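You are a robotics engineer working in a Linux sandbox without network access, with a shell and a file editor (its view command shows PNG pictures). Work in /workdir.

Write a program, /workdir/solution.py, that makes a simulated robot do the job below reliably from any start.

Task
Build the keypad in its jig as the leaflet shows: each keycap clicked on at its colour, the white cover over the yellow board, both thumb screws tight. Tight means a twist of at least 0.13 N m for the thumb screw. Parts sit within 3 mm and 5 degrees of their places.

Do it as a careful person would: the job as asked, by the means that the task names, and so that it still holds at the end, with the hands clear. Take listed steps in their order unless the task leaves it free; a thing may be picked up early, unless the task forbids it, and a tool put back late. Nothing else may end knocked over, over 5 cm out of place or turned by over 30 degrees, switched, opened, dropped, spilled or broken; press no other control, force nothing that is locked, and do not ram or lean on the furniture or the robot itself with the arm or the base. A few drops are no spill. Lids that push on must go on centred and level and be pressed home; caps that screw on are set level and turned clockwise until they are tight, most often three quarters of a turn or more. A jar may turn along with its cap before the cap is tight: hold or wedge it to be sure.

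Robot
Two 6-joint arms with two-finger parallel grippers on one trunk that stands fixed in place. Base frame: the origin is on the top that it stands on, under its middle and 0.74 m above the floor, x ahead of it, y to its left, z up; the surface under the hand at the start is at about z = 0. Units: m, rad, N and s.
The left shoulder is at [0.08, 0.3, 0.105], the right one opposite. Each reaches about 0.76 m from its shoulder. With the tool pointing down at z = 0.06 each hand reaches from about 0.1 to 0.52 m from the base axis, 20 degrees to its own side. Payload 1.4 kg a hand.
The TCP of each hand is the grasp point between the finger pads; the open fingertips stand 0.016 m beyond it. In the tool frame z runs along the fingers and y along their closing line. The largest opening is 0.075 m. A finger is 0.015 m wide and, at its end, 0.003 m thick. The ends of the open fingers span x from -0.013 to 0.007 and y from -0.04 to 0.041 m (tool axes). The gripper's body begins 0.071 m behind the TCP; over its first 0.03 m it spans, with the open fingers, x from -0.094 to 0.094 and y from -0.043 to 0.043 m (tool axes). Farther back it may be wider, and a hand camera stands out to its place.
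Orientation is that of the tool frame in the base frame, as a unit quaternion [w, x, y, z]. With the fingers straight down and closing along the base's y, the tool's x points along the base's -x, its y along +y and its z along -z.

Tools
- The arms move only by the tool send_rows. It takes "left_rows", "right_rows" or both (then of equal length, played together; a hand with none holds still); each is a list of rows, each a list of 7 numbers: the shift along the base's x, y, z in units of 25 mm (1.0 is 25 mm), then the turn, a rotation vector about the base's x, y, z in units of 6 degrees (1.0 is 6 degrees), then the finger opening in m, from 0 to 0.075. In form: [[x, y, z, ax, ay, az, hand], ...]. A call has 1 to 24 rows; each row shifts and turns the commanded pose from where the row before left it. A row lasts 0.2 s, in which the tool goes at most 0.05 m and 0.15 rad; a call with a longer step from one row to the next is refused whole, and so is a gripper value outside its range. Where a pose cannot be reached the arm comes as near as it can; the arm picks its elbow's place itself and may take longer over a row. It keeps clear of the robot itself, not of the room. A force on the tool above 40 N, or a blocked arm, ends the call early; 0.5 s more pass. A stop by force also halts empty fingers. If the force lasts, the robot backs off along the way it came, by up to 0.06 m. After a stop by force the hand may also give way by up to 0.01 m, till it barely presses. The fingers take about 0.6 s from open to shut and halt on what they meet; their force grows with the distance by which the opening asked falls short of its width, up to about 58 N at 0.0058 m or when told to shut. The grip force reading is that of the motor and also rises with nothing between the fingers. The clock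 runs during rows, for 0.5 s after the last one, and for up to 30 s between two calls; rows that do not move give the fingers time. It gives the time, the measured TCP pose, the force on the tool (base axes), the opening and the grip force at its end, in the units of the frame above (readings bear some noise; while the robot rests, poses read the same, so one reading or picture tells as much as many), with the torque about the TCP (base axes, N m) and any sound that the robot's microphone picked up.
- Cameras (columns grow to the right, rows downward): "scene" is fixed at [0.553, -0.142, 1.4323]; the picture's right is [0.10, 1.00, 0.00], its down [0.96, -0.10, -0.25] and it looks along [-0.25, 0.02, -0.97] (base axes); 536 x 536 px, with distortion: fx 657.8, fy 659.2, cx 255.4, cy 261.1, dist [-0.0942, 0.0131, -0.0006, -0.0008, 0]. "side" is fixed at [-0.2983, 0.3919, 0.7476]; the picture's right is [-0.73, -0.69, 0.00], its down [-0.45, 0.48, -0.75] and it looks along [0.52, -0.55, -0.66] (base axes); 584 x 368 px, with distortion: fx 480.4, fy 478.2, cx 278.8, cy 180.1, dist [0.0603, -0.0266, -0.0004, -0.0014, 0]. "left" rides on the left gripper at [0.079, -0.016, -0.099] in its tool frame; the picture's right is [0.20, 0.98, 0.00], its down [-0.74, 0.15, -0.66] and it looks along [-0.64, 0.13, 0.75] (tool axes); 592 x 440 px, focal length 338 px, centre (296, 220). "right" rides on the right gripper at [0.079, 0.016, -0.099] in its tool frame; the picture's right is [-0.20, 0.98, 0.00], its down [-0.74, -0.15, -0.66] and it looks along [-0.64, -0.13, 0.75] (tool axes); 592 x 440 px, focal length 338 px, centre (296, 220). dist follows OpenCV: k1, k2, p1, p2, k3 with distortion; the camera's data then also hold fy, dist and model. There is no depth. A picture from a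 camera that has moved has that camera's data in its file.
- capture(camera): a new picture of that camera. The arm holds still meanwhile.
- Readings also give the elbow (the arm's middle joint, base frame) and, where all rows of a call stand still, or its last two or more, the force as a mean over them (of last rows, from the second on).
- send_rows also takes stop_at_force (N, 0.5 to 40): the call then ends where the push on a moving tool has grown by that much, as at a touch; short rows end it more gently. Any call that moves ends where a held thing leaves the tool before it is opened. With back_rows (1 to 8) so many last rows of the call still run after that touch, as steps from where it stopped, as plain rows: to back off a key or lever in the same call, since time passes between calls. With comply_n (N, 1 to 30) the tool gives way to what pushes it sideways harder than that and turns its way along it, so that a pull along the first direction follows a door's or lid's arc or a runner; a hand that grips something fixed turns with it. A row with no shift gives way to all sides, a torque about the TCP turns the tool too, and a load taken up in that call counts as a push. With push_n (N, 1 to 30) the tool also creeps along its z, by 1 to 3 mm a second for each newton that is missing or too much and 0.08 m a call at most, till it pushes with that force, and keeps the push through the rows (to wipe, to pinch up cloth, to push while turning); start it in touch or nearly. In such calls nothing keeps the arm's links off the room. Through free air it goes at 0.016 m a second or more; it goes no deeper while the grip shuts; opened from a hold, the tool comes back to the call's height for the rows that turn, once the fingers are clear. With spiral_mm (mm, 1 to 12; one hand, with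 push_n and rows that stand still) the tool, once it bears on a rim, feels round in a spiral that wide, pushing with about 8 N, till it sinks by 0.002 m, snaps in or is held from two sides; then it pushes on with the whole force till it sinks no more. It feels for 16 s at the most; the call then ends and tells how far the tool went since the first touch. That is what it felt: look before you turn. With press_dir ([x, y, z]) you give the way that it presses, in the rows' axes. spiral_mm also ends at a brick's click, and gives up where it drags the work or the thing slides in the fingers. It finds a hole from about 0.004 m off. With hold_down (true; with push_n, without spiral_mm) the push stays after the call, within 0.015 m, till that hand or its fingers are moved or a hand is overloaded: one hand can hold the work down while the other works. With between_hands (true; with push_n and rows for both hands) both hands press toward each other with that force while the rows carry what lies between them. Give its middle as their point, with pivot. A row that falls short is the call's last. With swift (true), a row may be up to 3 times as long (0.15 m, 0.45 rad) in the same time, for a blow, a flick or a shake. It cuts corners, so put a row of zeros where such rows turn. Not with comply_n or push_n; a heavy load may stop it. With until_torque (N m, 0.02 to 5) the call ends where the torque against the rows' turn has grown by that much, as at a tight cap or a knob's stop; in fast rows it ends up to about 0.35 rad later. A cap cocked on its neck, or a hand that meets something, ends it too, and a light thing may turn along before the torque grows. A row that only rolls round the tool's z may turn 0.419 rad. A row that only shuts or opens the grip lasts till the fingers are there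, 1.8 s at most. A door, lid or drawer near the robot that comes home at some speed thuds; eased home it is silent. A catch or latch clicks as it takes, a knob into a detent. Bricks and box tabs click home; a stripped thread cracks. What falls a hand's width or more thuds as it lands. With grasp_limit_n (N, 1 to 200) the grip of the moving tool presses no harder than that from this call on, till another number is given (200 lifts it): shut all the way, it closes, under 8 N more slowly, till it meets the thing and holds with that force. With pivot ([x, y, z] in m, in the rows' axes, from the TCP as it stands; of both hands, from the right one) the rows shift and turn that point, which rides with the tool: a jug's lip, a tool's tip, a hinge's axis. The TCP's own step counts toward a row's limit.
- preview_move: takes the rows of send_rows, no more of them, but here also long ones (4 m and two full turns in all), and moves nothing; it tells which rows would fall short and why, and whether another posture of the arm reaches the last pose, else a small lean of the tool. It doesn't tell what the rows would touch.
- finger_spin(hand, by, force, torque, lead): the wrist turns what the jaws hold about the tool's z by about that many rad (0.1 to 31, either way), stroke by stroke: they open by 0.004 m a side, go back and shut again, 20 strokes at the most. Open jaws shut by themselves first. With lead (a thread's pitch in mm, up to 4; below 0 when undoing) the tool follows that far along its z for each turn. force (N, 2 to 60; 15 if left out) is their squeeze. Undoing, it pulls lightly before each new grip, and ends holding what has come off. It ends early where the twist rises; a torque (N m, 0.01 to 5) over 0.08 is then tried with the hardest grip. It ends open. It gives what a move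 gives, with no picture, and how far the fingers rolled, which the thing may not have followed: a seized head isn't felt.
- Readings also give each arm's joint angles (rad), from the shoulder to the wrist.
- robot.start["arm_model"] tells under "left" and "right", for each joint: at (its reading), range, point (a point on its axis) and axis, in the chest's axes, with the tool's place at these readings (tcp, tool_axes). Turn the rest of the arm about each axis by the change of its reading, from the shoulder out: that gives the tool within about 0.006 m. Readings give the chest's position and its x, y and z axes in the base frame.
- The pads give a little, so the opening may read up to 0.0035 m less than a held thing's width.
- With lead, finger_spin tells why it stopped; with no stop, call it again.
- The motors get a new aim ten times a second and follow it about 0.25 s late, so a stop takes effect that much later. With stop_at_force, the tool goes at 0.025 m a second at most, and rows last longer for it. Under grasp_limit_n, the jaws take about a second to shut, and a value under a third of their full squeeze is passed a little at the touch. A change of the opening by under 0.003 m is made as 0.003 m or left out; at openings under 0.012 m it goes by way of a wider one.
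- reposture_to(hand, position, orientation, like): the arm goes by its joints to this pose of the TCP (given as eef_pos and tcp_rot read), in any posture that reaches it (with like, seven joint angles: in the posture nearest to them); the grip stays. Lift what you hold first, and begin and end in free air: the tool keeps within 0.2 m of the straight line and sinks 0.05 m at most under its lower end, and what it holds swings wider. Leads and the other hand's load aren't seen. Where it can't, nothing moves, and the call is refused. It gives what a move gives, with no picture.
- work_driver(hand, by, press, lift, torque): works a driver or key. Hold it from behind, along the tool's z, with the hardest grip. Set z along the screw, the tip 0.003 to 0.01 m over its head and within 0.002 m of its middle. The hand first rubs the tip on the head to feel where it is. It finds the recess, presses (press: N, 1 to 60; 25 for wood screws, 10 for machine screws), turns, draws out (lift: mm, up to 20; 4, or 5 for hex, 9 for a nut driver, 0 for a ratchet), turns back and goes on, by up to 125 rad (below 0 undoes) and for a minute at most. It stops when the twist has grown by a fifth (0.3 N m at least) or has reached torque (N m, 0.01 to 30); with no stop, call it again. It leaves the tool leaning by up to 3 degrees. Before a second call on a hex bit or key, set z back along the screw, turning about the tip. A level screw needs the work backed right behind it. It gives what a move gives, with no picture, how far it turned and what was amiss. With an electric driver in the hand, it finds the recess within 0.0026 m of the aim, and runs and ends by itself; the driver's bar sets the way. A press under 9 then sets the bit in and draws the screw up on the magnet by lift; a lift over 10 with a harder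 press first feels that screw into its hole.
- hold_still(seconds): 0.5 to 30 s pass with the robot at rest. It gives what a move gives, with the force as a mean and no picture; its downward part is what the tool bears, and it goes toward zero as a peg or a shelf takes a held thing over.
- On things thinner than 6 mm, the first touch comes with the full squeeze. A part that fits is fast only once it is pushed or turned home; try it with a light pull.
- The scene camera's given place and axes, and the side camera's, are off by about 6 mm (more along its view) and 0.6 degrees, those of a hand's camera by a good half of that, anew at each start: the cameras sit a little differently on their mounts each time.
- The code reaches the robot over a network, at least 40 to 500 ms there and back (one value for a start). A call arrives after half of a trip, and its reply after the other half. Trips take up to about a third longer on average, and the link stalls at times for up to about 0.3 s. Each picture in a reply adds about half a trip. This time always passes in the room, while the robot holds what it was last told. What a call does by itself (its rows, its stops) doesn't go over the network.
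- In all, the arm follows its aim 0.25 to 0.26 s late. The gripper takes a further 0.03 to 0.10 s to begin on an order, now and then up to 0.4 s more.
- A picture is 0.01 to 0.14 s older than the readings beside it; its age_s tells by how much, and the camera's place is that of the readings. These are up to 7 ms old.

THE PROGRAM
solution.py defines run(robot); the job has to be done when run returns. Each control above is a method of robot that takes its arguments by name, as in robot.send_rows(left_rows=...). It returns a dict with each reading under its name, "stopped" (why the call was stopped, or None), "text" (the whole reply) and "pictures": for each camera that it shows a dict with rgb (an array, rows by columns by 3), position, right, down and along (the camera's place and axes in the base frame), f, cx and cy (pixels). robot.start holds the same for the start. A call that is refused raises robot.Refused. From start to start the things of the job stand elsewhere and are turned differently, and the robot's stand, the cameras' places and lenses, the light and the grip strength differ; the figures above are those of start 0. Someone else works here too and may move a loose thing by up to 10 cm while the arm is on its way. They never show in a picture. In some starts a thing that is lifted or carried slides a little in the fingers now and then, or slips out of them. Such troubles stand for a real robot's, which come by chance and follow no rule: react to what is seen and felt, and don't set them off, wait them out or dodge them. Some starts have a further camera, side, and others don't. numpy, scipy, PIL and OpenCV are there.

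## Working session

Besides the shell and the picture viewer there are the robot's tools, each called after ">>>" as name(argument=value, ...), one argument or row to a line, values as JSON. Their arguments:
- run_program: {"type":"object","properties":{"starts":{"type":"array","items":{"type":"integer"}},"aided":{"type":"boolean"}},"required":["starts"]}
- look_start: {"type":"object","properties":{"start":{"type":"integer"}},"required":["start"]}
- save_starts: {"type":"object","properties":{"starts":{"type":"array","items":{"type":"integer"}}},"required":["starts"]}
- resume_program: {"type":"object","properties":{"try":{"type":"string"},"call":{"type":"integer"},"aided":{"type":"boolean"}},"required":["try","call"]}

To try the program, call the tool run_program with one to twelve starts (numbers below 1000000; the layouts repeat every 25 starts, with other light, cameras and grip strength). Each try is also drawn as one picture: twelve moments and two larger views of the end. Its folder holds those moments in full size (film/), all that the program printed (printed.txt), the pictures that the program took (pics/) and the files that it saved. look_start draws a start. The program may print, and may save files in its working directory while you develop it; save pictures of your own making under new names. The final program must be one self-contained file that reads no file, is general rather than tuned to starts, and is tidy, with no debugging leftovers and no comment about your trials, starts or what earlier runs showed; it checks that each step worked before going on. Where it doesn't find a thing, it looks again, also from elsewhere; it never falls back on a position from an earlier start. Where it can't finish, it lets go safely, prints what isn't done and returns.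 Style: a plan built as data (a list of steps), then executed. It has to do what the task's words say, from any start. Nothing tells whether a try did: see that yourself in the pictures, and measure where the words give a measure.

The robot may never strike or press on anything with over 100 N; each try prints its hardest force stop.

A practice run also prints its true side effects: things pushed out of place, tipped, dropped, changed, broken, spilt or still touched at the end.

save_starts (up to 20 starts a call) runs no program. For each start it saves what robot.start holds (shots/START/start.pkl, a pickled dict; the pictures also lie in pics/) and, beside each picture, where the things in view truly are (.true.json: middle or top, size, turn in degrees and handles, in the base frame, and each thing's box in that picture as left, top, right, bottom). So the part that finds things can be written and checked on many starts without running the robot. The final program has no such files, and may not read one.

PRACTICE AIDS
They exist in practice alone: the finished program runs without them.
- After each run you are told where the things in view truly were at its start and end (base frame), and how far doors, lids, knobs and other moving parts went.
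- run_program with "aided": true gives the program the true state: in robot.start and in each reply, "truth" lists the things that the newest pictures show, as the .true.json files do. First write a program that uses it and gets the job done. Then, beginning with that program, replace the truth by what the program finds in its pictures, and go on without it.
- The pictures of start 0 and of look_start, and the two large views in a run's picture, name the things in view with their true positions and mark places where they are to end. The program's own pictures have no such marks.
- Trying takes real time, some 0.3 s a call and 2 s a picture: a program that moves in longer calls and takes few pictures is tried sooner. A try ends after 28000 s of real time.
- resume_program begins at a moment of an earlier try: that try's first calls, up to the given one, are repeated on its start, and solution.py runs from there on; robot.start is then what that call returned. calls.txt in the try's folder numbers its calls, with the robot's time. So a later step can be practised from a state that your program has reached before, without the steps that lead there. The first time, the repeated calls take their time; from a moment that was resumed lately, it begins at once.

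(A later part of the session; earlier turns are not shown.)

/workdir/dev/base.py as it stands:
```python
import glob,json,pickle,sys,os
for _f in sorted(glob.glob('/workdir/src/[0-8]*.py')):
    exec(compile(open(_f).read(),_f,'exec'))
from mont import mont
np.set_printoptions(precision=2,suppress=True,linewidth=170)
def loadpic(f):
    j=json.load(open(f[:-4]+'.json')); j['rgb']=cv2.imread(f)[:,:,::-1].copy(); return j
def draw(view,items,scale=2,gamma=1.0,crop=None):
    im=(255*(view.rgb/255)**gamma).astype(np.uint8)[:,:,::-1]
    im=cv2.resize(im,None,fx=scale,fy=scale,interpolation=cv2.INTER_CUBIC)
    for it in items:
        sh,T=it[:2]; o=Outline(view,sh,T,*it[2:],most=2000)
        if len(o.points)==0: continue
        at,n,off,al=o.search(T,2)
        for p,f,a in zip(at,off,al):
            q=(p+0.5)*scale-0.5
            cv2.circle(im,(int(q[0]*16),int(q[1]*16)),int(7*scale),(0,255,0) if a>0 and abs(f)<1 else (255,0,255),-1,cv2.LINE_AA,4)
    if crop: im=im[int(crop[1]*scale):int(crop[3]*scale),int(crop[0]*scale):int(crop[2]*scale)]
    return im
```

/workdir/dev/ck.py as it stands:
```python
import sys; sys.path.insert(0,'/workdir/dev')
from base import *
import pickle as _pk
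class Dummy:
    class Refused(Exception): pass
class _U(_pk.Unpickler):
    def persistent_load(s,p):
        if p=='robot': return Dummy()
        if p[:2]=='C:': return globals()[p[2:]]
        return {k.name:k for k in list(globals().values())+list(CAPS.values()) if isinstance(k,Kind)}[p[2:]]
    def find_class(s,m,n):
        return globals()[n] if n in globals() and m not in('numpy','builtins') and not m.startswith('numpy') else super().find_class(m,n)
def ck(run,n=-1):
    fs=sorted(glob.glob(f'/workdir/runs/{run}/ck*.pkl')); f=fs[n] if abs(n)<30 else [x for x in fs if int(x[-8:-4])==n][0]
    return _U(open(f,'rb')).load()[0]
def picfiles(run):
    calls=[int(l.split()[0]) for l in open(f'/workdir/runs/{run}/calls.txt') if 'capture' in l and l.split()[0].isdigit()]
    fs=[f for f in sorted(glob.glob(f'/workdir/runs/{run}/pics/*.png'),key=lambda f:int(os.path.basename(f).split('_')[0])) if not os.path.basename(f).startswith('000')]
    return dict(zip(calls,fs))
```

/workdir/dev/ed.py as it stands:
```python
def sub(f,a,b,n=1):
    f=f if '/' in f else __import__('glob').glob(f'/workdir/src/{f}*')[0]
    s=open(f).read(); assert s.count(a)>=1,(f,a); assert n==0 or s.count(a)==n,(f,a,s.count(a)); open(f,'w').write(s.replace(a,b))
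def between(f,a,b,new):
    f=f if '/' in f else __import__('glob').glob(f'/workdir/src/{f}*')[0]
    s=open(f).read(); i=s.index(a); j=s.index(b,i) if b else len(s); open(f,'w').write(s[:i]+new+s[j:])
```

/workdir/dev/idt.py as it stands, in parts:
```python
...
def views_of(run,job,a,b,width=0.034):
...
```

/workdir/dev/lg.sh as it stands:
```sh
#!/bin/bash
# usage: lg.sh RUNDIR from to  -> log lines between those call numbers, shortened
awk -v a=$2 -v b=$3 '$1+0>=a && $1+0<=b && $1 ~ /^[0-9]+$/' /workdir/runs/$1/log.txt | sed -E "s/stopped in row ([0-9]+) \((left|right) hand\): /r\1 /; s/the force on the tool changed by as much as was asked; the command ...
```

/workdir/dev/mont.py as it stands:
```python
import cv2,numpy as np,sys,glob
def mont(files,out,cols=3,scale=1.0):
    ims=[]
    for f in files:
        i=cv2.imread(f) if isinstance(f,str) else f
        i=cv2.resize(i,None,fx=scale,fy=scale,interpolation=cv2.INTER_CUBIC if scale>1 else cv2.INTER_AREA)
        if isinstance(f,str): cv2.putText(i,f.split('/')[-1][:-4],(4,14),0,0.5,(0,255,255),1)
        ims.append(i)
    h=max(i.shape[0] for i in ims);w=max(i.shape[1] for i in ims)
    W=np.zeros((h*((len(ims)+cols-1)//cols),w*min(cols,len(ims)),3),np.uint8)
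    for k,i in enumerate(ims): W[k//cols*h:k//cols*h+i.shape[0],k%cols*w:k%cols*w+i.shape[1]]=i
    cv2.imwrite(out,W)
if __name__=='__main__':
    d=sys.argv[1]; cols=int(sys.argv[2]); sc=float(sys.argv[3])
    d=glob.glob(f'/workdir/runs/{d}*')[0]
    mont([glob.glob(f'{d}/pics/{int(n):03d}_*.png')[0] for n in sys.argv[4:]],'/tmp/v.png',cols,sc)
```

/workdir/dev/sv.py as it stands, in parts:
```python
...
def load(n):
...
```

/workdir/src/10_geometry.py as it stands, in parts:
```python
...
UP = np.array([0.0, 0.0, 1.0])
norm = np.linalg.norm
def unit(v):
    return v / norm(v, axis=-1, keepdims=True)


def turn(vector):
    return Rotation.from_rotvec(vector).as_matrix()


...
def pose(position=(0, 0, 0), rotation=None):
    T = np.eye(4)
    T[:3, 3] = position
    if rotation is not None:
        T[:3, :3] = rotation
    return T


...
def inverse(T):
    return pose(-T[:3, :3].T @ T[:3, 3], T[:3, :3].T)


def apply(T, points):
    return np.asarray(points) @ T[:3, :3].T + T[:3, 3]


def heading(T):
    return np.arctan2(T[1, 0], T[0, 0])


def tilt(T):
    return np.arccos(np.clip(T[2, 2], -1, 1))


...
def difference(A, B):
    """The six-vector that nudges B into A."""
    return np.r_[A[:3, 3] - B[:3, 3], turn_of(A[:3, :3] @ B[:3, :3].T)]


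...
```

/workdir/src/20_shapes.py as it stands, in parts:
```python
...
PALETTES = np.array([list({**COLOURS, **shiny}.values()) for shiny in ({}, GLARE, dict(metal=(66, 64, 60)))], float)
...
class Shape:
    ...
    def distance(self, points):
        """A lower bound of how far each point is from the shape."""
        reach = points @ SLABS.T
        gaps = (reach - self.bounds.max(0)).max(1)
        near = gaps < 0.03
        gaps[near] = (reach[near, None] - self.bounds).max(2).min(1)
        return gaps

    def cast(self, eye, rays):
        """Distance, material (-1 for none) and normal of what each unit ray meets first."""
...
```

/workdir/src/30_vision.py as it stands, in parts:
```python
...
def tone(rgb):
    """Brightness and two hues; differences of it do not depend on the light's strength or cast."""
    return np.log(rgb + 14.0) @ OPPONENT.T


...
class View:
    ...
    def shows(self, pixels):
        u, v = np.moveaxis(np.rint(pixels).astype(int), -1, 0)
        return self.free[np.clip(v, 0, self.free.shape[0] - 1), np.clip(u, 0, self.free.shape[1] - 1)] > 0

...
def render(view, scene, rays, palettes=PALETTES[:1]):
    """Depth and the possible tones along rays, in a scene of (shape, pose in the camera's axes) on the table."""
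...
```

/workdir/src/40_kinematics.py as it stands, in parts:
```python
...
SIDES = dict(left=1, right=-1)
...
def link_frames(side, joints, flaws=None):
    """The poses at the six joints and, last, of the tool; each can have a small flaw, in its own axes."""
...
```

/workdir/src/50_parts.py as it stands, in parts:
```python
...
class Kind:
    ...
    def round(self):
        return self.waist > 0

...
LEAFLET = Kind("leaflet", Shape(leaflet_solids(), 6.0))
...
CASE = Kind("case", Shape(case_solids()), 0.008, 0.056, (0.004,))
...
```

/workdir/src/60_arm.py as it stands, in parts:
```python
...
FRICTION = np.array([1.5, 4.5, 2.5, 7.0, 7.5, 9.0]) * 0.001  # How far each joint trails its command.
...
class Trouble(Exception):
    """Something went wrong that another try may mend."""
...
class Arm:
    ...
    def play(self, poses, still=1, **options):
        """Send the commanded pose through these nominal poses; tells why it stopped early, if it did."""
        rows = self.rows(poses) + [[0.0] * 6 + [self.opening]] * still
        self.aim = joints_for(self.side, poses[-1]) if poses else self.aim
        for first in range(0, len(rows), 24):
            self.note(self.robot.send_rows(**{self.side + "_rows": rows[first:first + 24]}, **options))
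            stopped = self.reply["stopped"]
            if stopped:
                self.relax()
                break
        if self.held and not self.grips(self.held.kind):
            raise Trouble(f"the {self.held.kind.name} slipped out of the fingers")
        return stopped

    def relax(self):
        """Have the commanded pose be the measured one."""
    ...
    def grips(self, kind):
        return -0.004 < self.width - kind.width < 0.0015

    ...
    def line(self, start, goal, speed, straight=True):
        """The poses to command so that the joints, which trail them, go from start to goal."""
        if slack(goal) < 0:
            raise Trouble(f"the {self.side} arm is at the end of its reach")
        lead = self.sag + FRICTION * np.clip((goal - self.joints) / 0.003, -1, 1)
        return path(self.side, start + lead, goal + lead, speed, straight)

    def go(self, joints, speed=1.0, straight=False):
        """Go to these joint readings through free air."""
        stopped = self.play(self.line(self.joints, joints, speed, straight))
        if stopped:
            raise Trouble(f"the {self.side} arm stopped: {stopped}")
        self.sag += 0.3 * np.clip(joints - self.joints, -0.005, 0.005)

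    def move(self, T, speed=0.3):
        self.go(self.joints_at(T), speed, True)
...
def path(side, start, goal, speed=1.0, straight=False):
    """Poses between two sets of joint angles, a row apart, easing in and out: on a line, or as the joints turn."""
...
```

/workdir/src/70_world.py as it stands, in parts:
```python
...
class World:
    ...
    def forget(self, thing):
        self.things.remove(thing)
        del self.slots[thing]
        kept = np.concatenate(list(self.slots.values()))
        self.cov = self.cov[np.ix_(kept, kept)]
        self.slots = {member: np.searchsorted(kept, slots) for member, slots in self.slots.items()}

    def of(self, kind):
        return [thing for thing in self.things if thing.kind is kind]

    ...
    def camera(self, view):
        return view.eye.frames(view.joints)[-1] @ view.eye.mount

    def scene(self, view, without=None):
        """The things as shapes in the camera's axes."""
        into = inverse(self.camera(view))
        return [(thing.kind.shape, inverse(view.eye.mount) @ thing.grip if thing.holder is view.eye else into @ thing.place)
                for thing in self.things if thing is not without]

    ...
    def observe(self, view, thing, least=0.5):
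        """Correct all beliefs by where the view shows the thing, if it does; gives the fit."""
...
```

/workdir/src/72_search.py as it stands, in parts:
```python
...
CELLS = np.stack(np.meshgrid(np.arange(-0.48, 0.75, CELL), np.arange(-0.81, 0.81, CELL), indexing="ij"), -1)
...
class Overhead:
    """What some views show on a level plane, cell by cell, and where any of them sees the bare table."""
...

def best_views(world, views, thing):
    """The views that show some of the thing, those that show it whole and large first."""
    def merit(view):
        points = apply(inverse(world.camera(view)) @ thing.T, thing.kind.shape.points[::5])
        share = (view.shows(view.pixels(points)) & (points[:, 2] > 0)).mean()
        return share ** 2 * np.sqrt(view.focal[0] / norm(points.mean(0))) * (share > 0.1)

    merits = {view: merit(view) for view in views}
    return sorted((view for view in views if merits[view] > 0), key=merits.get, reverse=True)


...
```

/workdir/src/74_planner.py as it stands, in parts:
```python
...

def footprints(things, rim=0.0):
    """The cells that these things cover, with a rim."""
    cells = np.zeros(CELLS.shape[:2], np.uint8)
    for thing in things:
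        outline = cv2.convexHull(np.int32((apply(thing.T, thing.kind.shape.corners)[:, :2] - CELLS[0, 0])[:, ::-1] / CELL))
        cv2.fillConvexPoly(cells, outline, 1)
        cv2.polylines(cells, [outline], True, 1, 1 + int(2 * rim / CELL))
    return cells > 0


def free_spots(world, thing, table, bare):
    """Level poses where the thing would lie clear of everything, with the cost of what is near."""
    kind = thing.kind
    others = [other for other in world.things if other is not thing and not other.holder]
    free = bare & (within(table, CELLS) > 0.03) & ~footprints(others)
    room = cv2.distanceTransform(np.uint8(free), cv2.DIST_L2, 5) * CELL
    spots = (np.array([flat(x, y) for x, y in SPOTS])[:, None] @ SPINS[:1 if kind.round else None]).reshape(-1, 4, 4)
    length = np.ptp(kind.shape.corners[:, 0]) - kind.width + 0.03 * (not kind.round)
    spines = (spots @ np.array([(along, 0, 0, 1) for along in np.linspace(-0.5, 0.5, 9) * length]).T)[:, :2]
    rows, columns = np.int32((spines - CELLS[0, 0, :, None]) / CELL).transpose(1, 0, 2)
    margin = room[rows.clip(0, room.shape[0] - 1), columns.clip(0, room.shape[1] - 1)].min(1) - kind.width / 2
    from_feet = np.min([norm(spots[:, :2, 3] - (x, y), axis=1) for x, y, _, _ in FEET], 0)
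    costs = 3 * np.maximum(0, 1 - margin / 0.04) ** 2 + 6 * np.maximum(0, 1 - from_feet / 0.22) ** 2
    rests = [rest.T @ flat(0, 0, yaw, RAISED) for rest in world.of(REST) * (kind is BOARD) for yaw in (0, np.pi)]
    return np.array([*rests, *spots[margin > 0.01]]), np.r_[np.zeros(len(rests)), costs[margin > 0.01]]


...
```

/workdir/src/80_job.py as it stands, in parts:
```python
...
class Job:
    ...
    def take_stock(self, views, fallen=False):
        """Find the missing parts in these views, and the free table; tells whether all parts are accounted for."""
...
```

```bash
cd /workdir/dev; cat > _a.py <<'E'
from ck import *
import pickle
np.set_printoptions(precision=1,suppress=True,linewidth=200)
for f in sorted(glob.glob('/workdir/runs/03[45]*/rec.pkl')):
    if '101' in f: continue
    E=[];A=[]
    for r in pickle.load(open(f,'rb')):
        if r['want'] is not None and not r['o']:
            L=lambda q: link_frames(r['side'],q)[-1]
            E.append(np.r_[norm(difference(L(r['q']),L(r['want']))[:3])*1e3,np.degrees(norm(difference(L(r['q']),L(r['want']))[3:])),r['call']]); A.append(norm(difference(L(r['q']),L(r['aim']))[:3])*1e3)
    E=np.array(E); print(f.split('/')[-2],np.percentile(E[:,0],[50,90,99,100]),np.percentile(E[:,1],[50,99,100]),np.percentile(A,[50,99,100]),E[E[:,0].argmax(),2])
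for r in pickle.load(open('/workdir/runs/035_start165/rec.pkl','rb')):
    if 84<r['call']<122:
        L=lambda q: link_frames(r['side'],q)[-1]
        print(r['call'],r['side'],r['n'],'q',np.degrees(r['q']).round(),'q-aim',(r['q']-r['aim'])*1e3,'cart',difference(L(r['q']),L(r['aim']))[:3]*1e3,'want',difference(L(r['q']),L(r['want']))[:3]*1e3 if r['want'] is not None else '')
E
python3 _a.py
```

```text
034_start104 [1.6 3.  3.7 4.5] [0.3 1.  1.3] [2.4 4.9 5. ] 287.0
034_start113 [1.2 2.5 4.6 6.4] [0.4 1.  1.3] [2.2 5.3 5.9] 271.0
034_start117 [1.7 3.1 4.9 6.4] [0.3 1.1 1.1] [2.6 6.3 7.3] 220.0
034_start121 [1.7 3.5 5.2 6.2] [0.3 1.  1.4] [2.4 5.8 7. ] 263.0
034_start127 [1.7 3.  4.4 4.9] [0.3 1.  1.3] [2.3 4.9 6.1] 172.0
034_start128 [1.5 2.8 4.1 4.9] [0.3 1.3 1.5] [2.3 5.7 5.8] 156.0
034_start143 [1.1 2.  3.2 3.6] [0.4 1.  1.2] [2.1 3.8 4. ] 1.0
035_start143 [1.5 3.1 4.7 8.4] [0.4 1.7 2.3] [ 2.4  9.9 11.1] 160.0
035_start150 [1.2 2.4 3.4 3.8] [0.3 1.  1.3] [2.2 4.6 5.9] 299.0
035_start156 [1.6 2.8 7.2 7.7] [0.3 1.2 1.5] [2.1 8.7 9.8] 58.0
035_start157 [1.1 2.3 3.4 3.7] [0.3 1.  1.1] [2.3 4.4 5.1] 409.0
035_start161 [1.3 2.6 4.  4.4] [0.3 0.9 0.9] [2.5 5.2 5.7] 227.0
035_start162 [1.3 2.7 3.6 4.3] [0.3 1.  1.1] [2.4 5.4 5.5] 282.0
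035_start164 [1.6 2.7 3.9 4.7] [0.3 1.  1.3] [2.2 4.7 5.6] 233.0
035_start165 [1.9 3.8 6.3 6.7] [0.4 1.2 1.2] [3.  7.9 8.6] 227.0
035_start169 [1.7 3.5 5.3 6.8] [0.3 1.1 1.4] [2.5 6.2 7.6] 365.0
86 right 9 q [ 22.  -3. 132.  49.   2.   2.] q-aim [ 6.5 -7.5  7.6  4.2 19.8 14.6] cart [-2.3 -2.3  0.1] want [-1.2 -0.9 -0.8]
87 right 0 q [ 22.  -3. 132.  49.   2.   2.] q-aim [ 5.7 -8.2  8.1  3.9 17.7 13.8] cart [-2.4 -2.2  0.1] want 
88 right 6 q [ 21.  -7. 125.  59.   2.   2.] q-aim [ 5.6 -1.8 15.5 -9.3  3.9  6.1] cart [-2.4 -0.1 -3.3] want [-2. -1. -1.]
91 right 8 q [65. 25. 86. 65.  2.  0.] q-aim [  5.  -16.7  23.  -11.4  11.6  12.1] cart [-1.6 -2.5  0.2] want [-2.7 -2.1  0.1]
93 right 5 q [65. 27. 90. 58.  2.  0.] q-aim [ 8.1 -0.7 -5.4 11.2  7.1  6.7] cart [-2.3 -0.   1.7] want [ 0.   0.8 -0. ]
95 right 11 q [65. 28. 92. 56.  2.  0.] q-aim [-0.2 -0.1 -0.7  0.8 -0.  -0.2] cart [ 0.1 -0.   0.2] want [-1.1  0.3  8.4]
96 right 0 q [65. 28. 92. 56.  2.  0.] q-aim [-0.1 -1.3 -0.3 -0.1  1.1 -0.2] cart [0.3 0.1 0.5] want 
97 right 6 q [65. 26. 85. 65.  2.  0.] q-aim [ 3.  10.1 -1.  -3.1  3.9  4.8] cart [-0.3  0.9 -3.3] want [ 1.2  0.4 -0.3]
99 right 15 q [-30. -18. 113.  84.  -0.  -1.] q-aim [ 1.   0.8 -8.7 -1.2  7.  -9.4] cart [ 1.1 -2.3  1.6] want [ 0.3 -0.5  2.6]
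101 left 17 q [-62.  24.  88.  68.  -2.   2.] q-aim [ -0.2 -31.3  29.4   2.6   6.   -2.1] cart [-4.6  6.2  4. ] want [-3.1  4.2  2.4]
103 left 2 q [-62.  24.  88.  68.  -2.   2.] q-aim [ -3.5 -30.3  32.6 -13.6   2.5   6.3] cart [-3.3  3.4  2.3] want [-3.8  4.3  1.2]
105 left 2 q [-61.  25.  87.  68.  -2.   2.] q-aim [ -2.2 -25.4  30.  -11.6   3.2 -11.2] cart [-3.7  3.2  1.4] want [-3.4  4.5  0.1]
107 left 9 q [-62.  27.  94.  60.  -2.   1.] q-aim [ -2.9 -25.8  27.7  -1.5   3.5 -15.4] cart [-4.9  4.5  2.7] want [-3.7  4.3 -0.4]
108 left 2 q [-62.  27.  94.  60.  -2.   1.] q-aim [ -2.5 -24.5  33.8 -14.5  -1.3 -15. ] cart [-3.6  3.9  0.5] want [-3.7  5.1 -1. ]
109 left 2 q [-62.  27.  94.  60.  -2.   2.] q-aim [ -3.7 -23.2  27.8 -15.7   3.7 -15. ] cart [-3.7  1.5  1.2] want [-3.2  3.  -0.4]
110 left 2 q [-62.  27.  94.  60.  -2.   1.] q-aim [ -4.5 -24.7  31.1 -16.3   2.6 -17.3] cart [-4.2  2.1  1. ] want [-3.2  3.9 -0.7]
111 left 5 q [-61.  25.  90.  66.  -2.   2.] q-aim [ -0.1 -15.4  28.5 -19.3   1.8  -1.1] cart [-1.7  2.3 -1.8] want [-1.1  3.1 -0.6]
113 left 3 q [-63.  25.  87.  68.  -2.  15.] q-aim [ -0.4 -26.2  31.1 -17.6   0.7 -19.7] cart [-2.6  2.7  1.1] want [-2.4  3.6 -0.6]
115 left 2 q [-63.  25.  87.  69.  -2.  15.] q-aim [ -0.9 -21.3  22.3 -11.6  -2.1 -16.4] cart [-1.8  2.1  1.7] want [-1.6  2.3 -0.3]
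118 left 9 q [-64.  27.  93.  60.  -2.  15.] q-aim [ -3.7 -21.4  17.2   1.3  -1.9 -18.5] cart [-3.4  2.9  3.5] want [-1.9  1.9 -0.3]
119 left 2 q [-63.  27.  94.  60.  -2.  15.] q-aim [ -2.6 -22.8  28.   -4.6  -1.9 -17.6] cart [-3.9  4.8  1.6] want [-1.4  2.9 -1.2]
120 left 2 q [-64.  27.  94.  60.  -2.  15.] q-aim [ -3.8 -24.1  29.7 -15.1  -4.  -19.6] cart [-3.   2.9  1.2] want [-2.   2.8 -1.2]
121 left 2 q [-63.  28.  93.  60.  -2.  15.] q-aim [ -0.8 -20.2  23.8 -11.   -6.7 -17.7] cart [-1.5  3.1  1.4] want [-0.3  2.4 -1.3]
```

```bash
cd /workdir/dev; cat > _a.py <<'E'
from ck import *
import pickle
np.set_printoptions(precision=2,suppress=True,linewidth=200)
SEQ=[]
for f in sorted(glob.glob('/workdir/runs/03[45]*/rec.pkl')):
    if '101' in f: continue
    R=pickle.load(open(f,'rb'))
    for side in SIDES:
        s=[]
        for r in R:
            if r['side']==side and r['want'] is not None and not r['o']:
                w=r['want']; b=r['aim']-r['q']-FRICTION*np.clip((w-r['q0'])/0.003,-1,1)
                T=link_frames(side,w)[-1]; J=np.array([difference(link_frames(side,w+1e-5*e)[-1],T)/1e-5 for e in np.eye(6)]).T
                s.append((w,b,J,T[2,3]<0.075,np.sign(w-r['q0'])))
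        if s: SEQ.append(s)
def test(name,make):
    E=[]
    for s in SEQ:
        pred,upd=make()
        for w,b,J,low,sg in s:
            if low: E.append(norm((J@(b-pred(w,J)))[:3])*1e3)
            upd(w,b,J)
    print(name,np.percentile(E,[50,90,99,99.9]),np.sqrt(np.mean(np.square(E))).round(3))
def ema(g,c):
    def make():
        x=np.zeros(6)
        def upd(w,b,J): x[:]+=g*np.clip(b-x,-c,c)
        return (lambda w,J:x),upd
    return make
def gp(l,s1,s0,forget):
    def make():
        W,Bs=[],[]
        def K(A,B,i,j): return s0**2+s1**2*np.exp(-0.5*(((A[:,None]-B[None])*(1,1,1,1,1,0.3))**2).sum(-1)/l**2)+forget**2*0.7**abs(i[:,None]-j[None])
        def pred(w,J):
            if not W: return np.zeros(6)
            A=np.array(W[-60:]); i=np.arange(len(A)); return (K(w[None],A,np.array([len(A)]),i)@np.linalg.solve(K(A,A,i,i)+np.eye(len(A)),np.array(Bs[-60:])))[0]
        return pred,lambda w,b,J:(W.append(w),Bs.append(b))
    return make
def ker(l,prior):
    def make():
        W,Bs=[],[]
        def pred(w,J):
            if not W: return np.zeros(6)
            k=1/(1+(distance(np.array(W),w)/l)**2)**1.5; return k@np.array(Bs)/(k.sum()+prior)
        return pred,lambda w,b,J:(W.append(w),Bs.append(b))
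    return make
for g,c in ((0,1),(0.3,0.005),(0.3,0.015),(0.3,1),(0.45,1),(0.2,1)): test(f'ema {g} {c}',ema(g,c))
for a in ((0.5,1,1,0),(0.3,1,1,0.3),(0.6,1,1,0.5)): test(f'gp {a}',gp(*a))
for a in ((0.05,0.2),(0.1,0.2),(0.1,0.6),(0.2,0.5)): test(f'ker {a}',ker(*a))
E
python3 _a.py
```

```text
ema 0 1 [1.49 3.44 6.27 8.64] 2.201
ema 0.3 0.005 [1.51 3.03 4.89 7.51] 1.997
ema 0.3 0.015 [1.5  2.94 4.77 7.24] 1.946
ema 0.3 1 [1.48 2.85 4.77 6.69] 1.903
ema 0.45 1 [1.52 2.93 4.78 6.85] 1.948
ema 0.2 1 [1.48 2.83 4.79 6.87] 1.9
gp (0.5, 1, 1, 0) [1.43 2.86 4.9  6.97] 1.9
gp (0.3, 1, 1, 0.3) [1.43 2.8  4.67 6.7 ] 1.866
gp (0.6, 1, 1, 0.5) [1.44 2.77 4.79 6.56] 1.873
ker (0.05, 0.2) [1.51 2.89 4.59 6.65] 1.904
ker (0.1, 0.2) [1.47 2.9  4.67 6.59] 1.899
ker (0.1, 0.6) [1.43 2.81 4.65 6.44] 1.863
ker (0.2, 0.5) [1.44 2.85 4.77 6.63] 1.887
```

```bash
cd /workdir/dev; cat > _e.py <<'E'
from ed import *
sub('60','''            stopped = self.reply["stopped"]
            if stopped:
                self.relax()
                break
        if self.held and not self.grips(self.held.kind):
            raise Trouble(f"the {self.held.kind.name} slipped out of the fingers")
        return stopped
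''','''            stopped, short = self.reply["stopped"], any("out of reach" in name for name in self.reply)
            self.refused += [self.aim] * short
            if stopped or short:
                self.relax()
                break
        if self.held and not self.grips(self.held.kind):
            raise Trouble(f"the {self.held.kind.name} slipped out of the fingers")
        if short:
            raise Trouble(f"the {self.side} arm fell short")
        return stopped
''')
sub('60','''        stopped = self.play(self.line(self.joints, joints, speed, straight))
        if stopped:
            raise Trouble(f"the {self.side} arm stopped: {stopped}")
        self.sag += 0.3 * np.clip(joints - self.joints, -0.005, 0.005)
''','''        stopped = self.play(self.line(self.joints, joints, speed, straight))
        if stopped or norm(difference(link_frames(self.side, joints)[-1], self.reading)[:3]) > 0.015:
            self.relax()
            raise Trouble(f"the {self.side} arm did not get through: {stopped}")
        self.sag += 0.3 * np.clip(joints - self.joints, -0.02, 0.02)
''')
E
python3 _e.py; cd ..; grep -h -i -E "slip|left the tool" runs/0[23]*/log.txt | cut -c1-150 | head -40; dev/lg.sh 035_start101 223 420 200 | grep -v -E "^ *[0-9]+ (look|gland)" | head -50
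```

```text
  29    call send_rows {'stopped': 'stopped in row 6 (left hand): the held thing left the tool; the commanded pose is now the measured one'}
  29 TROUBLE the case slipped out of the fingers
 277    call send_rows {'stopped': 'stopped in row 7 (left hand): the held thing left the tool; the commanded pose is now the measured one'}
 277 TROUBLE the cover slipped out of the fingers
  32    call send_rows {'stopped': 'stopped in row 5 (left hand): the held thing left the tool; the commanded pose is now the measured one'}
  32 TROUBLE the case slipped out of the fingers
 135    call send_rows {'stopped': 'stopped in row 6 (right hand): the held thing left the tool; the commanded pose is now the measured one'}
 135 TROUBLE the red keycap slipped out of the fingers
 352    call send_rows {'stopped': 'stopped in row 16 (right hand): the held thing left the tool; the commanded pose is now the measured one'}
 352 TROUBLE the orange keycap slipped out of the fingers
  89    call send_rows {'stopped': 'stopped in row 3 (right hand): the held thing left the tool; the commanded pose is now the measured one'}
  89 TROUBLE the red keycap slipped out of the fingers
 226    call send_rows {'stopped': 'stopped in row 5 (left hand): the held thing left the tool; the commanded pose is now the measured one'}
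 226 TROUBLE the case slipped out of the fingers
 547    call send_rows {'stopped': 'stopped in row 7 (right hand): the held thing left the tool; the commanded pose is now the measured one'}
 547 TROUBLE the blue keycap slipped out of the fingers
 168    call send_rows {'stopped': 'stopped in row 7 (right hand): the held thing left the tool; the commanded pose is now the measured one'}
 168 TROUBLE the blue keycap slipped out of the fingers
 223 grip [ 0.1 0.7 -0.4][ 0. 0.5 -0.3] 0.0553
 223 put case [289.1 20.2 8.0 yaw -90.0 tilt 0.0] 0.008 cost 1.4 tool x [0.0, 1.0, -0.01]
 226 {'stopped': 'r5 the held thing left the tool; the commanded pose is now the measured one'}
 226 TROUBLE the case slipped out of the fingers
 226 forget case
 267 STOCK missing ['case'] 
 311 STOCK missing ['case'] 
 364 STOCK missing ['case'] 
 405 STOCK missing [] 
 405 pick case [167.2 503.2 0.0 yaw 1.8 tilt 0.0] left cost 0.0 lean 0
 410 lowered [0. 1. 0.2][-0.2 0.1 -0.3] [-0.2 -0.6 0.8]
 413 grip [-1.1 -0.8 -1.2][-0.2 0.3 0.1] 0.0555
 413 put case [289.8 20.5 8.0 yaw -90.1 tilt 0.0] 0.008 cost 1.8 tool x [0.0, 1.0, -0.0]
```

```bash
cd /workdir/dev; cat idt.py | head -40; cat cas.py | head -30; dev=1; ./lg.sh 035_start101 226 405 200 | head -30; python3 - <<'E'
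from ck import *
p=picfiles('035_start101'); print([(k,os.path.basename(v)[:-4]) for k,v in p.items() if 226<k<270])
E
```

```text
exec(open('/workdir/dev/ck.py').read())
import re,time
def views_of(run,job,a,b,width=0.034):
    out=[]
    for c,f in picfiles(run).items():
        if a<c<=b and 'scene' not in f:
            side='left' if 'left' in f else 'right'; arm=job.arms[side=='right']; p=loadpic(f)
            m0=inverse(link_frames(side,REC0(run,side))[-1])
            arm.joints=[r['q'] for r in RECS(run) if r['side']==side and r['call']<=c][-1]; arm.width=width
            out.append(arm.view_of(p))
    return out
@lru_cache(None)
def RECS(run): return pickle.load(open(f'/workdir/runs/{run}/rec.pkl','rb'))
def REC0(run,side): return [r['q0'] for r in RECS(run) if r['side']==side][0]
KINDS={k.name:k for k in [SCREW,*CAPS.values()]}
if __name__=='__main__':
  ims=[]
  for run in sys.argv[1:]:
    L=open(f'/workdir/runs/{run}/log.txt').read().split('\n')
    for i,l in enumerate(L):
        m=re.match(r' *(\d+) TOPPLED (\w+ \w+) (\d+) \[(.*?)\] \[(.*?)\]',l)
        if not m: continue
        ends=[int(x.split()[0]) for x in L[i:] if 'IDENTIFY' in x]
        if not ends: continue
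        end=ends[0]; job=ck(run); w=job.world
        mid=np.array(m[4].split(),float)*MM; axis=np.array(eval(m[5]))
        for t in list(w.things):
            if norm(t.middle[:2]-mid[:2])<0.03 and t.kind.round: w.forget(t)
        t=w.add(KINDS[m[2]],flat(*mid[:2]),doubt(4,.2,.05,.01))
        vs=views_of(run,job,int(m[1]),end); t0=time.time()
        proof=identify(w,vs,t)
        print(run,m[2],len(vs),f'proof {proof:.2f} dot {t.T[:3,2]@axis:.2f} moved',(t.middle-mid)*1e3,f'{time.time()-t0:.1f}s')
        if t.kind is SCREW:
            for v in vs:
                f=w.observe(v,t,np.inf); c=v.pixels(apply(f.T,UP*0.013)); ims.append(draw(v,[(t.kind.shape,f.T)],3,crop=(max(c[0]-40,0),max(c[1]-40,0),c[0]+40,c[1]+40)))
  mont([cv2.resize(i,(240,240)) for i in ims],'/tmp/v.png',6,1.0)
exec(open('/workdir/dev/idt.py').read().split("KINDS=")[0])
import copy
def samples():
    for d in sorted(glob.glob('/workdir/runs/03[4-9]*')+glob.glob('/workdir/runs/028*')):
        run=os.path.basename(d); L=open(d+'/log.txt').read().split('\n')
        for name in sys.argv[1].split(','):
            i=[k for k,l in enumerate(L) if f' pick {name}' in l]
            if not i: continue
            c0=int(L[i[0]].split()[0]); c=[int(l.split()[0]) for l in L[i[0]:] if '  look' in l]
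            if not c or not os.path.exists(f'{d}/ck{c0:04d}.pkl'): continue
            job=_U(open(f'{d}/ck{c0:04d}.pkl','rb')).load()[0]; kind={'case':CASE,'board':BOARD,'cover':COVER}[name]
            yield run,job,job.world.of(kind)[0],views_of(run,job,c[0]-1,c[0],kind.width+0.016)[0]
if __name__=='__main__':
    ims=[]
    for run,job,t,v in samples():
        w=job.world; w.loosen(t,doubt(1.5,0,0,0.7)); t0=time.time()
        if norm(w.of(JIG)[0].T[:3,3]-v.eye.T[:3,3])<0.28: w.observe(v,w.of(JIG)[0])
        T0=inverse(w.camera(v))@t.T; f=w.observe(v,t)
        print(run,t.kind.name,f'{f.score:.2f}',(inverse(T0)@f.T)[:3,3]*1e3,f'{time.time()-t0:.2f}s')
        if f.score<0.8: ims.append(draw(v,[(t.kind.shape,f.T)],2)[:600,300:900])
    if ims: mont(ims[:6],'/tmp/v.png',3,1.0)
 226 {'stopped': 'r5 the held thing left the tool; the commanded pose is now the measured one'}
 226 TROUBLE the case slipped out of the fingers
 226 forget case
 267 STOCK missing ['case'] 
 311 STOCK missing ['case'] 
 364 STOCK missing ['case'] 
 405 gland 0.128
 405 gland 0.014
 405 STOCK missing [] 
 405 pick case [167.2 503.2 0.0 yaw 1.8 tilt 0.0] left cost 0.0 lean 0
[(229, '263_left'), (232, '266_left'), (235, '269_left'), (238, '273_left'), (241, '276_left'), (244, '279_left'), (249, '284_right'), (252, '287_right'), (255, '291_right'), (258, '294_right'), (261, '297_right'), (264, '300_right'), (267, '303_scene')]
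```

```bash
cd /workdir/dev; cat > _a.py <<'E'
from ck import *
p=picfiles('035_start101')
ims=[cv2.imread(p[c]) for c in (235,238,241,244)]+[cv2.resize(cv2.imread(p[267]),(592,440))]+[cv2.imread(v) for k,v in p.items() if 267<k<311 and 'left' in v][-3:]
mont(ims,'/tmp/v.png',4,0.65)
E
python3 _a.py; grep -n "def mont" -A8 base.py; grep -n "def draw" -A14 base.py; cat maps.py | head -40
```

```text
8:def draw(view,items,scale=2,gamma=1.0,crop=None):
9-    im=(255*(view.rgb/255)**gamma).astype(np.uint8)[:,:,::-1]
10-    im=cv2.resize(im,None,fx=scale,fy=scale,interpolation=cv2.INTER_CUBIC)
11-    for it in items:
12-        sh,T=it[:2]; o=Outline(view,sh,T,*it[2:],most=2000)
13-        if len(o.points)==0: continue
14-        at,n,off,al=o.search(T,2)
15-        for p,f,a in zip(at,off,al):
16-            q=(p+0.5)*scale-0.5
17-            cv2.circle(im,(int(q[0]*16),int(q[1]*16)),int(7*scale),(0,255,0) if a>0 and abs(f)<1 else (255,0,255),-1,cv2.LINE_AA,4)
18-    if crop: im=im[int(crop[1]*scale):int(crop[3]*scale),int(crop[0]*scale):int(crop[2]*scale)]
19-    return im
import sys; sys.path.insert(0,'/workdir/dev')
from base import *
KINDS={k.name:k for k in [JIG,LEAFLET,BLOCK,REST,CASE,BOARD,COVER,SCREW,*CAPS.values()]}
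COL={'jig':(140,140,140),'leaflet':(150,200,220),'screw block':(200,100,40),'case':(60,60,60),'board':(0,200,230),'cover':(255,255,255),'thumb screw':(255,0,255),'board rest':(90,90,90)}
for c in KEY_COLOURS: COL[c+' keycap']=COLOURS[c][::-1]
def px(p,s): return np.stack([(0.75-p[...,1])*s,(0.72-p[...,0])*s],-1).round().astype(np.int32)
def drawmap(things,table,s=260,bare=None):
    im=np.full((int(0.87*s),int(1.5*s),3),100,np.uint8)
    cv2.fillConvexPoly(im,px(table,s),(150,180,200))
    for n,T in things:
        k=KINDS[n]; cv2.fillConvexPoly(im,cv2.convexHull(px(apply(T,k.shape.corners),s)),COL[n])
        if n in('jig','case','board','cover'): cv2.circle(im,tuple(map(int,px(apply(T,(0.12 if n!='board' else .08,0,0)),s))),3,(0,160,0),-1)
    for y in (-.3,.3):
        c=tuple(map(int,px(np.array([.06,y]),s))); cv2.circle(im,c,int(.036*s),(0,0,0),-1); cv2.circle(im,c,int(.46*s),(0,0,160),1)
    cv2.circle(im,tuple(map(int,px(np.zeros(2),s))),int(.048*s),(0,0,0),-1)
    return im
if __name__=='__main__':
    ims=[]
    for n in range(25,50):
        th,err,bare,table=pickle.load(open(f'/workdir/dev/worlds/{n}.pkl','rb'))
        im=drawmap(th,table); cv2.putText(im,str(n-25),(3,20),0,0.7,(0,0,255),2); ims.append(cv2.copyMakeBorder(im,1,1,1,1,0))
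    ims+= [ims[0]*0]*3
    cv2.imwrite('/tmp/v.png',np.vstack([np.hstack(ims[i:i+4]) for i in range(0,28,4)]))
```

View /tmp/v.png

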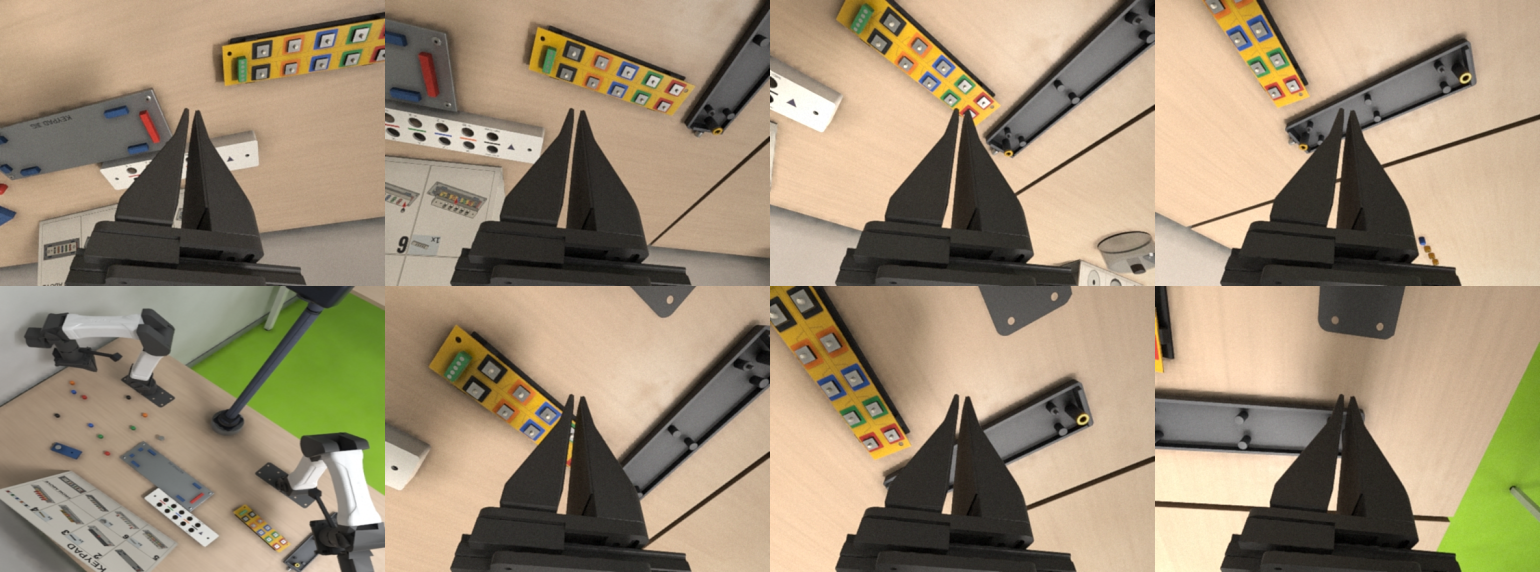

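```bash
cd /workdir/dev; cat > sk.py <<'E'
exec(open('/workdir/dev/idt.py').read().split("KINDS=")[0])
def fm(T): return f'[{T[0,3]*1e3:.1f} {T[1,3]*1e3:.1f} {T[2,3]*1e3:.1f} yaw {np.degrees(heading(T)):.1f} tilt {np.degrees(tilt(T)):.1f}]'
_ev=evidence
def evidence(world,views,thing):
    r=_ev(world,views,thing)
    sc=[round(world.observe(v,thing,np.inf).score,2) for v in best_views(world,views,thing)[:4]]
    print('   evidence',thing.kind.name,fm(thing.T),round(r,2),sc); return r
_pl=Overhead.places
def places(self,kind):
    r=list(_pl(self,kind)); print(kind.name,[(round(s,2),fm(T)) for s,T in r[:3]]); return r
Overhead.places=places
E
cat > _a.py <<'E'
exec(open('sk.py').read())
run='035_start101'; job=ck(run,64); w=job.world
w.forget(w.of(CASE)[0])
vs=views_of(run,job,226,267,0.004)
print(job.take_stock(vs,True))
E
python3 _a.py
```

```text
case [(0.8, '[282.0 -30.0 0.0 yaw 75.0 tilt 0.0]'), (0.78, '[270.0 0.0 0.0 yaw 85.0 tilt 0.0]'), (0.78, '[318.0 66.0 0.0 yaw 60.0 tilt 0.0]')]
case [(0.8, '[282.0 -30.0 0.0 yaw 75.0 tilt 0.0]'), (0.78, '[270.0 0.0 0.0 yaw 85.0 tilt 0.0]'), (0.78, '[318.0 66.0 0.0 yaw 60.0 tilt 0.0]')]
False
```

```bash
cd /workdir/dev; cat > _a.py <<'E'
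from ck import *
import pickle,re
np.set_printoptions(precision=0,suppress=True,linewidth=200)
for f in sorted(glob.glob('/workdir/runs/0[23]*/log.txt')):
    L=open(f).read().split('\n'); d=os.path.dirname(f)
    for i,l in enumerate(L):
        if 'slipped out' in l:
            c=int(l.split()[0]); g=[int(x.split()[0]) for x in L[:i] if ' pick ' in x][-1]
            put=[x for x in L[:i] if ' put ' in x and 'STEP' not in x]; put=put[-1] if put else ''
            T={int(x.split()[0]):float(x.split()[1]) for x in open(d+'/calls.txt') if x.split()[0].isdigit()}
            R=[r for r in pickle.load(open(d+'/rec.pkl','rb')) if g<r['call']<=c+1]
            print(d[-12:],l[5:40],put[:70])
            print('     ',[(r['call'],T.get(r['call']),r['n'],(link_frames(r['side'],r['q'])[-1][:3,3]*1e3).round().tolist()) for r in R[-4:]])
E
python3 _a.py
```

```text
/025_start13 TROUBLE the case slipped out of the 
      [(25, 45.7, 17, [215.0, 203.0, 66.0]), (27, 48.8, 10, [213.0, 202.0, 23.0]), (28, 50.5, 0, [214.0, 203.0, 22.0]), (30, 53.9, 4, [213.0, 204.0, 86.0])]
s/025_start2 TROUBLE the cover slipped out of th  261  put cover [370.0 420.0 0.0 yaw -75.0 tilt 0.0] 0.0 cost 0.1 tool
      [(273, 490.1, 24, [361.0, 410.0, 63.0]), (275, 493.5, 9, [359.0, 412.0, 23.0]), (276, 495.0, 0, [360.0, 412.0, 22.0]), (278, 498.9, 4, [360.0, 411.0, 85.0])]
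028_start105 TROUBLE the case slipped out of the   30  put case [334.0 115.2 8.0 yaw -90.2 tilt 0.0] 0.008 cost 1.4 too
      [(27, 65.9, 10, [191.0, 198.0, 20.0]), (28, 67.5, 0, [192.0, 198.0, 20.0]), (29, 69.9, 6, [192.0, 198.0, 65.0]), (33, 75.0, 3, [326.0, 125.0, 86.0])]
028_start105 TROUBLE the red keycap slipped out   117  put red keycap [321.4 189.8 31.6 yaw -90.0 tilt 0.0] 0.0048 cost
      [(132, 234.5, 9, [274.0, -220.0, 22.0]), (133, 236.1, 2, [274.0, -220.0, 22.0]), (134, 237.7, 0, [273.0, -219.0, 22.0]), (136, 241.8, 4, [275.0, -221.0, 84.0])]
034_start101 TROUBLE the orange keycap slipped o  350  put orange keycap [302.6 -3.4 31.8 yaw -90.0 tilt 0.0] 0.0048 co
      [(345, 487.7, 16, [217.0, -500.0, 68.0]), (347, 490.7, 9, [219.0, -500.0, 26.0]), (348, 492.1, 0, [219.0, -500.0, 25.0]), (349, 494.3, 6, [219.0, -499.0, 67.0])]
034_start128 TROUBLE the red keycap slipped out    87  put red keycap [250.0 -0.0 -0.0 yaw 0.0 tilt 0.0] 0.0 cost 0.0 t
      [(84, 142.0, 9, [281.0, -230.0, 24.0]), (85, 143.2, 0, [282.0, -231.0, 24.0]), (86, 145.4, 6, [280.0, -232.0, 65.0]), (90, 150.6, 3, [290.0, -160.0, 86.0])]
035_start101 TROUBLE the case slipped out of the  223  put case [289.1 20.2 8.0 yaw -90.0 tilt 0.0] 0.008 cost 1.4 tool
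      [(220, 325.6, 10, [100.0, 504.0, 23.0]), (221, 327.6, 0, [100.0, 504.0, 22.0]), (222, 329.8, 6, [100.0, 503.0, 66.0]), (225, 332.0, 2, [100.0, 503.0, 100.0])]
035_start101 TROUBLE the blue keycap slipped out  545  put blue keycap [302.3 30.6 31.8 yaw -90.0 tilt 0.0] 0.0048 cost
      [(539, 760.8, 18, [243.0, -460.0, 67.0]), (542, 764.1, 9, [244.0, -461.0, 24.0]), (543, 765.4, 0, [244.0, -461.0, 24.0]), (544, 767.7, 6, [245.0, -460.0, 66.0])]
035_start164 TROUBLE the blue keycap slipped out  166  put blue keycap [220.0 60.0 0.0 yaw 0.0 tilt 0.0] 0.0 cost 0.0 t
      [(163, 242.5, 9, [372.0, -191.0, 21.0]), (164, 243.7, 0, [372.0, -191.0, 20.0]), (165, 245.7, 6, [370.0, -192.0, 62.0]), (169, 252.7, 4, [270.0, 25.0, 85.0])]
```

```bash
cd /workdir
cd dev; cat > _e.py <<'E'
from ed import *
# footprints moves to the search part
s=open('../src/74_planner.py').read(); i=s.index('def footprints('); j=s.index('def free_spots(')
fp=s[i:j]; open('../src/74_planner.py','w').write(s[:i]+s[j:])
sub('72','def best_views(',fp+'''def surface(world, places):
    """The height of the known things' tops at these places."""
    eye, heights = 100 * UP, np.zeros(len(places))
    rays = unit(np.c_[places, heights] - eye)
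    for shape, into in ((thing.kind.shape, inverse(thing.T)) for thing in world.things if not thing.holder):
        heights = np.maximum(heights, 100 + rays[:, 2] * shape.cast(apply(into, eye), rays @ into[:3, :3].T)[0])
    return heights


def resting(world, kind, T):
    """The pose in which a long thing comes to rest on what lies under it at the level pose T."""
    half = kind.shape.corners.max(0)
    grid = np.mgrid[-half[0]:half[0]:81j, -half[1]:half[1]:19j, 0:1].reshape(3, -1).T
    grid[:, 2] = surface(world, apply(T, grid)[:, :2])
    *normal, offset = max((plane for plane in ConvexHull(np.vstack([grid, -UP])).equations if plane[2] > 0.1),
                          key=lambda plane: plane[3] / plane[2])
    return T @ pose(-UP * offset / normal[2], turn(np.cross(UP, normal)))


def strays(world, views, kind, allowed):
    """Where, on or against the known things, the views show this kind of thing instead, as (likeness, pose)."""
    near = allowed & footprints([thing for thing in world.things if not (thing.holder or thing.kind is LEAFLET)],
                                0.01 if kind.round else kind.shape.span)
    heights, total, weights = np.zeros((3, *near.shape), np.float32)
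    heights[near] = surface(world, CELLS[near])
    reach = 3 if kind.round else 15
    heights = cv2.dilate(heights, np.ones((reach, reach)))
    points = np.c_[CELLS[near], heights[near] + (0.008 if kind.round else kind.shape.corners[:8, 2].max())]
    own = tone(kind.shape.palettes[:, kind.shape.materials[0]][:, None] * (0.65, 0.9)[0]) 
    for view in views:
        seen = apply(inverse(world.camera(view)), points)
        pixels, far = view.pixels(seen), norm(seen, axis=1)
        shown = np.flatnonzero(view.shows(pixels) & (seen[:, 2] > 0))
        depth, expected = render(view, world.scene(view), unit(seen[shown]), PALETTES)
    return []


def best_views(''')
E
echo
```

```text
(no output)
```

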